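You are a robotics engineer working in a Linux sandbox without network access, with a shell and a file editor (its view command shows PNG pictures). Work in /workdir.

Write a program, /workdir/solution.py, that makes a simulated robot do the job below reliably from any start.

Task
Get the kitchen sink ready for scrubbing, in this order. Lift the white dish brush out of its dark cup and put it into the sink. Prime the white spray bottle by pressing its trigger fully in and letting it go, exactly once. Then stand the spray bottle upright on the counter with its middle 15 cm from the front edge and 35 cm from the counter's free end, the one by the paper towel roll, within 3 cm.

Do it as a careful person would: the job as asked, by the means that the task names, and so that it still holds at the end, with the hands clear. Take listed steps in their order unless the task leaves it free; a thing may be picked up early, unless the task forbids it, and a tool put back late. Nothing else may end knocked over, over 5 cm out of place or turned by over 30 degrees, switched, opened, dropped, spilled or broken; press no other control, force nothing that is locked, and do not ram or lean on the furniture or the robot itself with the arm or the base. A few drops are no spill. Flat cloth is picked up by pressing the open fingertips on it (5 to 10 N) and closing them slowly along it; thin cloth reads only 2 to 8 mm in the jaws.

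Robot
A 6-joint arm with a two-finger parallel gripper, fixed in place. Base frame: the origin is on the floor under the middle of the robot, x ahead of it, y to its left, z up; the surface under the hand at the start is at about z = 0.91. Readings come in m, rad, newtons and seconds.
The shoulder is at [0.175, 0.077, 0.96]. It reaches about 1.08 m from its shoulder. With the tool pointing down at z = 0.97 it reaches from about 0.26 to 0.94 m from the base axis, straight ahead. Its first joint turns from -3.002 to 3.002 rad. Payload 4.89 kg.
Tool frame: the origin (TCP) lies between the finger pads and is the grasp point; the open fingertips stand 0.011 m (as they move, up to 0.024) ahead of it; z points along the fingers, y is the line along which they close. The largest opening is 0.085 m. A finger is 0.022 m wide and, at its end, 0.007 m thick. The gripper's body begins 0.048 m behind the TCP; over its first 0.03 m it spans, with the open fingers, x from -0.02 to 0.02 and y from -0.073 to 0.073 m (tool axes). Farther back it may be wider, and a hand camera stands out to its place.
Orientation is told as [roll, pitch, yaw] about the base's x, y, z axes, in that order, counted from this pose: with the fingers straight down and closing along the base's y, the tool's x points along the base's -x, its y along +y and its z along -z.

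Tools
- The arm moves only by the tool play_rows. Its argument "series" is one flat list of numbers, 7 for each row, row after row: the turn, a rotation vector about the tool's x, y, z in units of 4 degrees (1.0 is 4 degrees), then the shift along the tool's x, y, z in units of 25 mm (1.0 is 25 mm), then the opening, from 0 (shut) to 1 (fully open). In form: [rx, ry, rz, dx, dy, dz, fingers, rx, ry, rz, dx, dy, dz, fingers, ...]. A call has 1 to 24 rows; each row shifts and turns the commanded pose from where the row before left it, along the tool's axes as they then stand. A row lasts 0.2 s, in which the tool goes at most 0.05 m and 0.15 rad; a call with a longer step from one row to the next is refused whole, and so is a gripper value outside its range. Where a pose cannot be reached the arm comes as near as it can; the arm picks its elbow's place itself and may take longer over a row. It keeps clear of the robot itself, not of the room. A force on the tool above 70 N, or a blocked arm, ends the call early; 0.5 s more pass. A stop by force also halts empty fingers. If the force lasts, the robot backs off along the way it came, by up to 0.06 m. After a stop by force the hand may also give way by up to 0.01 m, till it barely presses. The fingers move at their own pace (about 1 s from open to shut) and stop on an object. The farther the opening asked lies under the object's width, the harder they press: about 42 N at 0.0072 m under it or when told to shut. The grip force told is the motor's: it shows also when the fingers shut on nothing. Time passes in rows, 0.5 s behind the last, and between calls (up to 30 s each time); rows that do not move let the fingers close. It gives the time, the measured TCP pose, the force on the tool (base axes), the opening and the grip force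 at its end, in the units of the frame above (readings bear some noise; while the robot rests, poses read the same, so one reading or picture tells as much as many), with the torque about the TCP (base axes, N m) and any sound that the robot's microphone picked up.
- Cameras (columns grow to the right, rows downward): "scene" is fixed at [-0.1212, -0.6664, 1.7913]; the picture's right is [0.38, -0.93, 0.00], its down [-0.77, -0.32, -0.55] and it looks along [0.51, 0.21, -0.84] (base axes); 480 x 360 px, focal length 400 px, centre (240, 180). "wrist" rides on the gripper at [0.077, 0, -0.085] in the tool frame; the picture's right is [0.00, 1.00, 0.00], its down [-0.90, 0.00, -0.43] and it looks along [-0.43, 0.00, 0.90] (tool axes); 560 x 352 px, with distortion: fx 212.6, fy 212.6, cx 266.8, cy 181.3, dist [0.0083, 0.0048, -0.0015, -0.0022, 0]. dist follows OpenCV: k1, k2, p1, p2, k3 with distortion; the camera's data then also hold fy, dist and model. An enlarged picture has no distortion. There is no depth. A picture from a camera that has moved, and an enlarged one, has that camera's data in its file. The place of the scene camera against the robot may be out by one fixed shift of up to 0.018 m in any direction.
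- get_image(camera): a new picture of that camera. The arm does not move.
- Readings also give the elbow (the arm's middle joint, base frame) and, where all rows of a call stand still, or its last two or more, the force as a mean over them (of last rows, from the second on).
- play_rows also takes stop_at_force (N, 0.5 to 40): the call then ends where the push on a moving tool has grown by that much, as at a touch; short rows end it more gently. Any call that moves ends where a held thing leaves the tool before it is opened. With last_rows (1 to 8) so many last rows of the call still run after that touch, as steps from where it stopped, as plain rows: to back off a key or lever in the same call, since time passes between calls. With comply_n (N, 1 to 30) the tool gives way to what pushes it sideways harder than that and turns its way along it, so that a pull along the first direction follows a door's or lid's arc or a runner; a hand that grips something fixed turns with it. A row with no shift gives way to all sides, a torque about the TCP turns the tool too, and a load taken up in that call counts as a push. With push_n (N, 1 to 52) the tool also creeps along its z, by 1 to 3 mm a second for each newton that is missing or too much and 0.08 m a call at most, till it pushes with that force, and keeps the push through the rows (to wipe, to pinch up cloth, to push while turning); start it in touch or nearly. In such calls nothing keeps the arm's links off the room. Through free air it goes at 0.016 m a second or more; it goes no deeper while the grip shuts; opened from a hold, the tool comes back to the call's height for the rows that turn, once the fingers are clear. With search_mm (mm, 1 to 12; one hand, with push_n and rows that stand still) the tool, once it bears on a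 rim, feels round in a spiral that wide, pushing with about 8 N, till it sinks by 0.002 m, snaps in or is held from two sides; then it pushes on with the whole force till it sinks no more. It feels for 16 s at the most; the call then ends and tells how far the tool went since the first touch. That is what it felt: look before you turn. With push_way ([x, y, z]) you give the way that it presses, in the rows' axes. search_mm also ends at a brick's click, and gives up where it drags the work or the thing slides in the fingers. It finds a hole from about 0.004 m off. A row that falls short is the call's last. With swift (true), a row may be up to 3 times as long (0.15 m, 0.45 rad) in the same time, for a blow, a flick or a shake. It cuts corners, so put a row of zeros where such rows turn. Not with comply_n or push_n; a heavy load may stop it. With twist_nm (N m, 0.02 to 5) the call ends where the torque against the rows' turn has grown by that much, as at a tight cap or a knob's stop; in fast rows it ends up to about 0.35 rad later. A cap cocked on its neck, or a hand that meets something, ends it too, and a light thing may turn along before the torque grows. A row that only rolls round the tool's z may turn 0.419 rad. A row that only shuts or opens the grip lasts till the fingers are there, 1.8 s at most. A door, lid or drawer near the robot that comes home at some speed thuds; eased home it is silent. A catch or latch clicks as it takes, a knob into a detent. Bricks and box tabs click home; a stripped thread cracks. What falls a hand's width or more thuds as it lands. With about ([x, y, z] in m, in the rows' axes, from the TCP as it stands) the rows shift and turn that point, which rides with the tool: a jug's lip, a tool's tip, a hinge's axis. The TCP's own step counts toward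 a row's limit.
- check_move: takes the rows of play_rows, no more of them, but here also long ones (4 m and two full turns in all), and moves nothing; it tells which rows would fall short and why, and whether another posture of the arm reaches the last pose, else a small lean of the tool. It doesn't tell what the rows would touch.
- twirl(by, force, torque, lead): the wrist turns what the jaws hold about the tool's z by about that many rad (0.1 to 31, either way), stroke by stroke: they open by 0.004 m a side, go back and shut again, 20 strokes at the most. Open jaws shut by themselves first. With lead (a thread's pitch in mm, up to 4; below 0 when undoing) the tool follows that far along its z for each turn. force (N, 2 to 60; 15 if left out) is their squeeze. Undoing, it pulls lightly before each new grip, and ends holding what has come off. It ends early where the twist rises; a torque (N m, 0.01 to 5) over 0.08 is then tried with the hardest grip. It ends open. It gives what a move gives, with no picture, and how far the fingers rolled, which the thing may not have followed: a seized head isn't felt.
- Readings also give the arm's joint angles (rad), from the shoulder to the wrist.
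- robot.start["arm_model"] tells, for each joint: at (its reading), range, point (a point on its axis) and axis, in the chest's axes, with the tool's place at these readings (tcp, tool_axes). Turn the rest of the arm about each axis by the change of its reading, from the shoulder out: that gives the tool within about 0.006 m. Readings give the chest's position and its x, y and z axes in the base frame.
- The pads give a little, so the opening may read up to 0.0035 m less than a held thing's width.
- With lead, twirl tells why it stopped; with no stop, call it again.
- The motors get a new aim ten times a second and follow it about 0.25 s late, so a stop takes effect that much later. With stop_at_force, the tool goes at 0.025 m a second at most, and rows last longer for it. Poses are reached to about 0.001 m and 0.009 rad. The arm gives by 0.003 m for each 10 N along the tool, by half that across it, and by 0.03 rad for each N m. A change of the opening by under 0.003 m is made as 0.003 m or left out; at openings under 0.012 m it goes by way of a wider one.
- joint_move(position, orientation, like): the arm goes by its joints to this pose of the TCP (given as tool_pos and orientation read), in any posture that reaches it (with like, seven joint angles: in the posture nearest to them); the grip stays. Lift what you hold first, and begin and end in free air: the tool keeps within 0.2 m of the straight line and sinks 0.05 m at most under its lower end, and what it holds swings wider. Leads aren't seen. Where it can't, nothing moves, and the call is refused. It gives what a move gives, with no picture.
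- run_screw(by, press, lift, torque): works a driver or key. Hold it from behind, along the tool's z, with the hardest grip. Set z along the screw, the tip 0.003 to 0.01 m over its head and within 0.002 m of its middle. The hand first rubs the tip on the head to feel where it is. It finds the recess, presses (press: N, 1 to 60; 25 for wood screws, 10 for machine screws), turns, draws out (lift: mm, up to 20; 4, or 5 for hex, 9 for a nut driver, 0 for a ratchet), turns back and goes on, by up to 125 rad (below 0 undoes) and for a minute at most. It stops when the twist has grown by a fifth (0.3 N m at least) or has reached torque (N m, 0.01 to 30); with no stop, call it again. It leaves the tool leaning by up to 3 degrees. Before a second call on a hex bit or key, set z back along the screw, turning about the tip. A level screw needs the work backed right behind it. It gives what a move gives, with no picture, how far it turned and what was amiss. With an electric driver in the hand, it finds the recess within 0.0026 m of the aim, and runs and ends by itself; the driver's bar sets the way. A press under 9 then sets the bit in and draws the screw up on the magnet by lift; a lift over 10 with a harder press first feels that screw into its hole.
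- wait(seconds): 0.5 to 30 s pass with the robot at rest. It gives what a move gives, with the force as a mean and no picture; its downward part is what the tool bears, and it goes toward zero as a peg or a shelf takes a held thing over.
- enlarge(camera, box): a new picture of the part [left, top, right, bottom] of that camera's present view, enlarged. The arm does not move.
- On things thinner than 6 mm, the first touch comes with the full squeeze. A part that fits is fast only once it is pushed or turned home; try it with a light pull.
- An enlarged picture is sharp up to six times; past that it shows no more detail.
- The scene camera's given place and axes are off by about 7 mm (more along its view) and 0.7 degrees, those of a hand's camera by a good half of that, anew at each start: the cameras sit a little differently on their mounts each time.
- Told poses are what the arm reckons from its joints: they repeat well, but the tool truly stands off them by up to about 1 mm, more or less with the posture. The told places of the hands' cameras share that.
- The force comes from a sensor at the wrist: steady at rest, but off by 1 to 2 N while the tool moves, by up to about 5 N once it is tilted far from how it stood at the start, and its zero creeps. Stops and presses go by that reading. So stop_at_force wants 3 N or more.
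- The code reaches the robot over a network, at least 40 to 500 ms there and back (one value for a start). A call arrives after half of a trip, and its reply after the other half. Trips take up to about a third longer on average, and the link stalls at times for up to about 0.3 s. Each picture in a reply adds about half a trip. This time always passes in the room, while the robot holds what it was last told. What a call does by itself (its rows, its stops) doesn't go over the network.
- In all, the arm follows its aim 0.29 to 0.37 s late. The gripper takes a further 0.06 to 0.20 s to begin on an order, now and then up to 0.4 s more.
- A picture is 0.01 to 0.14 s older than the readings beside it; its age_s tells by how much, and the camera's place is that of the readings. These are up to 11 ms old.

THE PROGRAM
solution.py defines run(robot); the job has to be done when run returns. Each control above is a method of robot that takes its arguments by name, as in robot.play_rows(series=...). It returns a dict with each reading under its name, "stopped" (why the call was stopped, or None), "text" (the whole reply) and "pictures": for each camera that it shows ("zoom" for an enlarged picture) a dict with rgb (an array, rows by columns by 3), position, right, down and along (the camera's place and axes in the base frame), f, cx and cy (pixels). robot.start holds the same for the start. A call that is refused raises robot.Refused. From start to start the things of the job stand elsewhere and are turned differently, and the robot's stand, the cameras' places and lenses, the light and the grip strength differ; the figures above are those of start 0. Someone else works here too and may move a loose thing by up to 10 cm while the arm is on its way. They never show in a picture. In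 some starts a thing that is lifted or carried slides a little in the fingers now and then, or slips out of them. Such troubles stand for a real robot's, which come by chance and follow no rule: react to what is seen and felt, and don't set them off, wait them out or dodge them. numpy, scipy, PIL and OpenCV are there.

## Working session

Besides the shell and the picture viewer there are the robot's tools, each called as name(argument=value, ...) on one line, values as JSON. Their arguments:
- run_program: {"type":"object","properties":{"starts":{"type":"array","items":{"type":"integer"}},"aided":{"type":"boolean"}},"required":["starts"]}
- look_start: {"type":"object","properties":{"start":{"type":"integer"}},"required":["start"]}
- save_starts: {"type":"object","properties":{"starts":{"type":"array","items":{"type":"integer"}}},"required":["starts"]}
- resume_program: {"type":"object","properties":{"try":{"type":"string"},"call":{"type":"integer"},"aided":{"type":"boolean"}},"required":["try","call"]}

Start 0 reads:
time: 0.0
tool_pos: [0.4293, -0.3095, 1.2579]
orientation: [0.0, 0.0, 0.0]
contact_force: [0.0, 0.0, 0.0]
ft_torque: [0.0, 0.0, 0.0]
width: 0.0851
finger_force: 0.1
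joint angles: [-0.979, -0.028, 0.0, 1.302, 1.272, 1.571, -0.979]
elbow: [0.0589, 0.0139, 1.3851]
chest position: [-0.0001, -0.0, 0.9599]
chest axes: [[1.0, 0.0, 0.0], [0.0, 1.0, 0.0], [0.0, 0.0, 1.0]]
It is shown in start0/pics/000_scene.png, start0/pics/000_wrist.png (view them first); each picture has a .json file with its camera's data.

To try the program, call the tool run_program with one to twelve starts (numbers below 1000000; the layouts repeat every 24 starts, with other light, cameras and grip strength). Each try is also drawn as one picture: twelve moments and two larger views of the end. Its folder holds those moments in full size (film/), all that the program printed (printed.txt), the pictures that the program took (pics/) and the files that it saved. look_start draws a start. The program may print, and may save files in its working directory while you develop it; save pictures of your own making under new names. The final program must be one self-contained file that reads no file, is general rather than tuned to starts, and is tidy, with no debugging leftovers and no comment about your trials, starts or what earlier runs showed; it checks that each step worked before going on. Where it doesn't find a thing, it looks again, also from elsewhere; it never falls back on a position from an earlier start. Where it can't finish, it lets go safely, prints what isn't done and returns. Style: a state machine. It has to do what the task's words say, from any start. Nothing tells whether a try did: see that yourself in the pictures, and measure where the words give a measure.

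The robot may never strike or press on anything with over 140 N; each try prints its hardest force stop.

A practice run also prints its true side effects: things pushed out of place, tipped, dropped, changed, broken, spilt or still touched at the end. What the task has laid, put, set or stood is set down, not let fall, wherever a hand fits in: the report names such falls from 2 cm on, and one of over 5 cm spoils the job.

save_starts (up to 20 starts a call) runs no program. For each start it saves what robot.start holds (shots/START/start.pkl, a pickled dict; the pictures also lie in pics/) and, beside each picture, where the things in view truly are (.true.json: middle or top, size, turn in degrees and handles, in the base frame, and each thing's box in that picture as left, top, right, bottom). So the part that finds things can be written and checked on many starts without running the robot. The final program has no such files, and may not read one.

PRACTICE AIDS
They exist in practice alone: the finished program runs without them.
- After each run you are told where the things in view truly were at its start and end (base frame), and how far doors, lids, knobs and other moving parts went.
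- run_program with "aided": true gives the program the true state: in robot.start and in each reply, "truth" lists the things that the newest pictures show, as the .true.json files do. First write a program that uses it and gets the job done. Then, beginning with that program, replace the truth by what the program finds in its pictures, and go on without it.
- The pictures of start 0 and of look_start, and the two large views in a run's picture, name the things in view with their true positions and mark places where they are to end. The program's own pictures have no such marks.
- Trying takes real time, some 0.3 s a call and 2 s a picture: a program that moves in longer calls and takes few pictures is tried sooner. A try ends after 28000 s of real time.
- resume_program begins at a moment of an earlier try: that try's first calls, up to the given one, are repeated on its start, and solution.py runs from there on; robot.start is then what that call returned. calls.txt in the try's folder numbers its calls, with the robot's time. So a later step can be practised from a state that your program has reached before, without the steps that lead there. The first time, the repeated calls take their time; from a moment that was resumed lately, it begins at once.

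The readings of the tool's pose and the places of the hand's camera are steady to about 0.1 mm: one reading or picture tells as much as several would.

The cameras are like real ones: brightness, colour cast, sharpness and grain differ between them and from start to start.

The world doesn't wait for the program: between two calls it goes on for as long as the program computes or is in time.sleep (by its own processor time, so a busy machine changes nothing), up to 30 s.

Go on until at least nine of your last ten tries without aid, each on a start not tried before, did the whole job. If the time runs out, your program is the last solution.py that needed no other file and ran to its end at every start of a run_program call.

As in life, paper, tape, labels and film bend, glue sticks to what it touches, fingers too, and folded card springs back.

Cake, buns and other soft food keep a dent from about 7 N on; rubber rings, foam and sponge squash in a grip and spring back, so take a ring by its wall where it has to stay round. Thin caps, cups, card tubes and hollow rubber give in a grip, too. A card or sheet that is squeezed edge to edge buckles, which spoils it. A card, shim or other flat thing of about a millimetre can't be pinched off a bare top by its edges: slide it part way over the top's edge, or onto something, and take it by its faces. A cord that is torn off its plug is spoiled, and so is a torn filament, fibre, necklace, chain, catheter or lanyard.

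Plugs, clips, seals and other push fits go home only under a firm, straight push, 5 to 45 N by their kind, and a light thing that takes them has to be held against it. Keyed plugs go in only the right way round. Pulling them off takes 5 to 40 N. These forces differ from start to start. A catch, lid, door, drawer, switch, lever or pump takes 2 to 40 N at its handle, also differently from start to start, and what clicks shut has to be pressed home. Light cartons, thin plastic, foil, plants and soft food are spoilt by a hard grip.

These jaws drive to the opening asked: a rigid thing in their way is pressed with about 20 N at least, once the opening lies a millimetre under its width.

```bash
cd /workdir && ls -laR . | head -50 && cat start0/pics/*.json; nproc; free -g; python3 -V; pip list 2>/dev/null
```

```text
.:
total 16
drwxr-xr-x  4 agent agent 4096 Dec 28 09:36 .
drwxr-xr-x 22 root  root  4096 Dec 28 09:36 ..
drwxr-xr-x  2 agent agent 4096 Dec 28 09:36 pics
drwxr-xr-x  3 agent agent 4096 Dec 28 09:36 start0

./pics:
total 8
drwxr-xr-x 2 agent agent 4096 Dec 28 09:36 .
drwxr-xr-x 4 agent agent 4096 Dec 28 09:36 ..

./start0:
total 12
drwxr-xr-x 3 agent agent 4096 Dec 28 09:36 .
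drwxr-xr-x 4 agent agent 4096 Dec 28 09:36 ..
drwxr-xr-x 2 agent agent 4096 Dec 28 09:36 pics

./start0/pics:
total 592
drwxr-xr-x 2 agent agent   4096 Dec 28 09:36 .
drwxr-xr-x 3 agent agent   4096 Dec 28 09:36 ..
-rw-r--r-- 1 agent agent    196 Jan  1  1970 000_scene.json
-rw-r--r-- 1 agent agent 301259 Jan  1  1970 000_scene.png
-rw-r--r-- 1 agent agent    274 Jan  1  1970 000_wrist.json
-rw-r--r-- 1 agent agent 283440 Jan  1  1970 000_wrist.png
{"position": [-0.1212, -0.6664, 1.7913], "right": [0.38, -0.925, 0.0], "down": [-0.7724, -0.3173, -0.5502], "along": [0.5089, 0.209, -0.8351], "f": 399.8, "cx": 240.0, "cy": 180.0, "age_s": 0.047}{"position": [0.3528, -0.3094, 1.342], "right": [-0.0007, 1.0, 0.0001], "down": [0.9029, 0.0006, 0.4297], "along": [0.4297, 0.0004, -0.9029], "f": 212.6, "cx": 266.8, "cy": 181.3, "fy": 212.6, "dist": [0.0083, 0.0048, -0.0015, -0.0022, 0], "model": "radial", "age_s": 0.032}2
               total        used        free      shared  buff/cache   available
Mem:               3           0           3           0           0           3
Swap:              0           0           0
Python 3.13.15
```

View /workdir/start0/pics/000_scene.png

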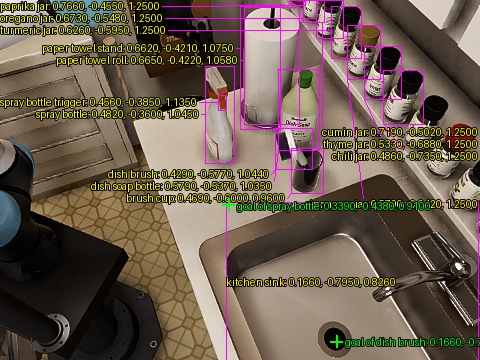

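View /workdir/start0/pics/000_wrist.png

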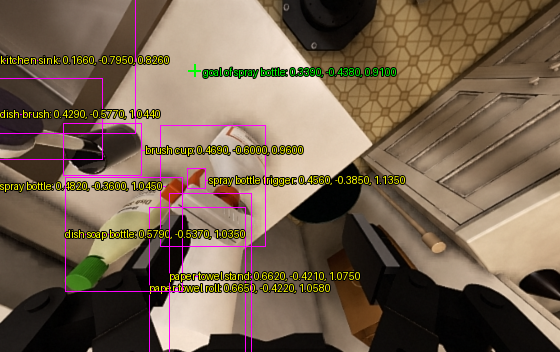

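save_starts(starts=[0,1,2,3,4,5,6,7,8,9,10,11,12,13,14,15,16,17,18,19])

```text
shots/0: start.pkl, pics/000_scene.true.json, pics/000_wrist.true.json
shots/1: start.pkl, pics/000_scene.true.json, pics/000_wrist.true.json
shots/2: start.pkl, pics/000_scene.true.json, pics/000_wrist.true.json
shots/3: start.pkl, pics/000_scene.true.json, pics/000_wrist.true.json
shots/4: start.pkl, pics/000_scene.true.json, pics/000_wrist.true.json
shots/5: start.pkl, pics/000_scene.true.json, pics/000_wrist.true.json
shots/6: start.pkl, pics/000_scene.true.json, pics/000_wrist.true.json
shots/7: start.pkl, pics/000_scene.true.json, pics/000_wrist.true.json
shots/8: start.pkl, pics/000_scene.true.json, pics/000_wrist.true.json
shots/9: start.pkl, pics/000_scene.true.json, pics/000_wrist.true.json
shots/10: start.pkl, pics/000_scene.true.json, pics/000_wrist.true.json
shots/11: start.pkl, pics/000_scene.true.json, pics/000_wrist.true.json
shots/12: start.pkl, pics/000_scene.true.json, pics/000_wrist.true.json
shots/13: start.pkl, pics/000_scene.true.json, pics/000_wrist.true.json
shots/14: start.pkl, pics/000_scene.true.json, pics/000_wrist.true.json
shots/15: start.pkl, pics/000_scene.true.json, pics/000_wrist.true.json
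shots/16: start.pkl, pics/000_scene.true.json, pics/000_wrist.true.json
shots/17: start.pkl, pics/000_scene.true.json, pics/000_wrist.true.json
shots/18: start.pkl, pics/000_scene.true.json, pics/000_wrist.true.json
shots/19: start.pkl, pics/000_scene.true.json, pics/000_wrist.true.json
```

```bash
cd /workdir && ls -R shots | head -30; ls pics | head; python3 -c "
import numpy, scipy, cv2, PIL; print(numpy.__version__, scipy.__version__, cv2.__version__, PIL.__version__)
import pkgutil; print([m.name for m in pkgutil.iter_modules() if 'site-packages' in str(m.module_finder)])"; which gcc g++ cc
```

```text
shots:
0
1
10
11
12
13
14
15
16
17
18
19
2
3
4
5
6
7
8
9

shots/0:
pics
start.pkl

shots/0/pics:
000_scene.json
000_scene.png
000_scene.true.json
2.3.5 1.16.1 4.12.0 12.3.0
['OpenGL', 'PIL', 'absl', 'etils', 'fsspec', 'glfw', 'importlib_resources', 'mujoco', 'numpy', 'scipy', 'typing_extensions', 'zipp']which: no gcc in (/usr/local/sbin:/usr/local/bin:/usr/sbin:/usr/bin:/sbin:/bin)
which: no g++ in (/usr/local/sbin:/usr/local/bin:/usr/sbin:/usr/bin:/sbin:/bin)
which: no cc in (/usr/local/sbin:/usr/local/bin:/usr/sbin:/usr/bin:/sbin:/bin)
```

save_starts(starts=[20,21,22,23])

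```text
shots/20: start.pkl, pics/000_scene.true.json, pics/000_wrist.true.json
shots/21: start.pkl, pics/000_scene.true.json, pics/000_wrist.true.json
shots/22: start.pkl, pics/000_scene.true.json, pics/000_wrist.true.json
shots/23: start.pkl, pics/000_scene.true.json, pics/000_wrist.true.json
```

```bash
cd /workdir && cat shots/0/pics/000_scene.true.json; echo; python3 -c "
import pickle
d=pickle.load(open('shots/0/start.pkl','rb'))
for k,v in d.items():
    if k=='pictures':
        for c,p in v.items(): print(c,{a:(b.shape if a=='rgb' else b) for a,b in p.items()})
    else: print(k,repr(v))
"
```

```text
{"time_s": 0.0, "things": [{"name": "dish brush", "centre": [0.429, -0.577, 1.044], "size": [0.068, 0.042, 0.271], "yaw": -146.0, "tilt": 26, "foot_top_z": [0.906, 1.181], "box": [275, 128, 312, 169]}, {"name": "kitchen sink", "centre": [0.166, -0.795, 0.826], "size": [0.406, 0.516, 0.172], "yaw": -45.0, "tilt": 0, "foot_top_z": [0.74, 0.912], "box": [226, 202, 478, 360]}, {"name": "spray bottle trigger", "centre": [0.456, -0.385, 1.135], "handles": [[0.451, -0.39, 1.13]], "moves": "turns", "axis": [0.71, -0.71, 0.0], "pivot": [0.459, -0.383, 1.158], "now": -0.0, "shut_open": [0.0, 20.0], "box": [218, 95, 226, 110]}, {"name": "spray bottle", "centre": [0.482, -0.36, 1.045], "size": [0.111, 0.058, 0.27], "yaw": 45.0, "tilt": 0, "foot_top_z": [0.91, 1.18], "box": [205, 66, 234, 163]}, {"name": "kitchen counter", "top": [0.431, -0.346, 0.91], "size": [0.26, 0.38], "yaw": -45.0}, {"name": "paper towel roll", "centre": [0.665, -0.422, 1.058], "size": [0.128, 0.128, 0.28], "yaw": -45.0, "tilt": 0, "foot_top_z": [0.918, 1.198], "box": [244, 7, 299, 124]}, {"name": "oregano jar", "centre": [0.673, -0.548, 1.25], "size": [0.044, 0.044, 0.1], "yaw": -166.0, "tilt": 0, "foot_top_z":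 [1.2, 1.3], "box": [316, 0, 343, 38]}, {"name": "turmeric jar", "centre": [0.626, -0.595, 1.25], "size": [0.044, 0.044, 0.1], "yaw": -156.0, "tilt": 0, "foot_top_z": [1.2, 1.3], "box": [331, 6, 361, 58]}, {"name": "cumin jar", "centre": [0.719, -0.502, 1.25], "size": [0.044, 0.044, 0.1], "yaw": -133.0, "tilt": 0, "foot_top_z": [1.2, 1.3], "box": [303, 0, 324, 22]}, {"name": "cinnamon jar", "centre": [0.579, -0.642, 1.25], "size": [0.044, 0.044, 0.1], "yaw": -145.0, "tilt": 0, "foot_top_z": [1.2, 1.3], "box": [347, 25, 380, 79]}, {"name": "paprika jar", "centre": [0.766, -0.455, 1.25], "size": [0.044, 0.044, 0.1], "yaw": -97.0, "tilt": 0, "foot_top_z": [1.2, 1.3], "box": [290, 0, 305, 5]}, {"name": "dish soap bottle", "centre": [0.579, -0.537, 1.035], "size": [0.09, 0.054, 0.25], "yaw": -75.0, "tilt": 0, "foot_top_z": [0.91, 1.16], "box": [278, 69, 319, 150]}, {"name": "thyme jar", "centre": [0.533, -0.688, 1.25], "size": [0.044, 0.044, 0.1], "yaw": -103.0, "tilt": 0, "foot_top_z": [1.2, 1.3], "box": [364, 46, 401, 99]}, {"name": "paper towel stand", "centre": [0.662, -0.421, 1.075], "size": [0.156, 0.15, 0.33], "yaw": 155.0, "tilt": 0, "foot_top_z": [0.91, 1.24], "box": [240, 6, 280, 129]}, {"name": "chili jar", "centre": [0.486, -0.735, 1.25], "size": [0.044, 0.044, 0.1], "yaw": -148.0, "tilt": 0, "foot_top_z": [1.2, 1.3], "box": [383, 70, 423, 124]}, {"name": "brush cup", "centre": [0.469, -0.6, 0.96], "size": [0.068, 0.068, 0.1], "yaw": -45.0, "tilt": 0, "foot_top_z": [0.91, 1.01], "box": [291, 148, 323, 193]}]}
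stopped None
text 'time: 0.0\ntool_pos: [0.4293, -0.3095, 1.2579]\norientation: [0.0, 0.0, 0.0]\ncontact_force: [0.0, 0.0, 0.0]\nft_torque: [0.0, 0.0, 0.0]\nwidth: 0.0851\nfinger_force: 0.1\njoint angles: [-0.979, -0.028, 0.0, 1.302, 1.272, 1.571, -0.979]\nelbow: [0.0589, 0.0139, 1.3851]\nchest position: [-0.0001, -0.0, 0.9599]\nchest axes: [[1.0, 0.0, 0.0], [0.0, 1.0, 0.0], [0.0, 0.0, 1.0]]'
time 0.0
tool_pos [0.4293, -0.3095, 1.2579]
orientation [0.0, 0.0, 0.0]
contact_force [0.0, 0.0, 0.0]
ft_torque [0.0, 0.0, 0.0]
width 0.0851
finger_force 0.1
joint angles [-0.979, -0.028, 0.0, 1.302, 1.272, 1.571, -0.979]
elbow [0.0589, 0.0139, 1.3851]
chest position [-0.0001, -0.0, 0.9599]
chest axes [[1.0, 0.0, 0.0], [0.0, 1.0, 0.0], [0.0, 0.0, 1.0]]
scene {'position': array([-0.1212, -0.6664,  1.7913]), 'right': array([ 0.38 , -0.925,  0.   ]), 'down': array([-0.7724, -0.3173, -0.5502]), 'along': array([ 0.5089,  0.209 , -0.8351]), 'f': 399.8, 'cx': 240.0, 'cy': 180.0, 'age_s': 0.047, 'rgb': (360, 480, 3)}
wrist {'position': array([ 0.3528, -0.3094,  1.342 ]), 'right': array([-7.e-04,  1.e+00,  1.e-04]), 'down': array([9.029e-01, 6.000e-04, 4.297e-01]), 'along': array([ 4.297e-01,  4.000e-04, -9.029e-01]), 'f': 212.6, 'cx': 266.8, 'cy': 181.3, 'fy': 212.6, 'dist': array([ 0.0083,  0.0048, -0.0015, -0.0022,  0.    ]), 'model': 'radial', 'age_s': 0.032, 'rgb': (352, 560, 3)}
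arm_model {'at': [-0.9793, -0.02827, 0.0, 1.30132, 1.27322, 1.57045, -0.97983], 'range': [[-2.96706, 2.96706], [-1.65806, 1.95477], [0.0, 0.0], [0.03491, 2.86234], [-1.15192, 4.76475], [-2.96706, 2.96706], [-3.05433, 3.05433]], 'point': [[0.06, 0.0, 0.0], [0.1746, 0.077, 0.0], [0.1746, 0.077, 0.0], [0.0591, 0.0139, 0.4248], [0.2681, -0.2972, 0.5398], [0.3735, -0.2264, 0.5398], [0.4293, -0.3094, 0.4399]], 'axis': [[0.0, 0.0, 1.0], [0.8301, 0.5576, 0.0], [0.0, 0.0, 0.0], [0.8301, 0.5576, 0.0], [-0.8301, -0.5576, 0.0], [-0.5576, 0.8301, -0.0002], [0.0004, 0.0001, -1.0]], 'slides': [False, False, False, False, False, False, False], 'tcp': [0.4294, -0.3094, 0.2978], 'tool_axes': [[-1.0, -0.0006, -0.0004], [-0.0006, 1.0, 0.0001], [0.0004, 0.0001, -1.0]]}
```

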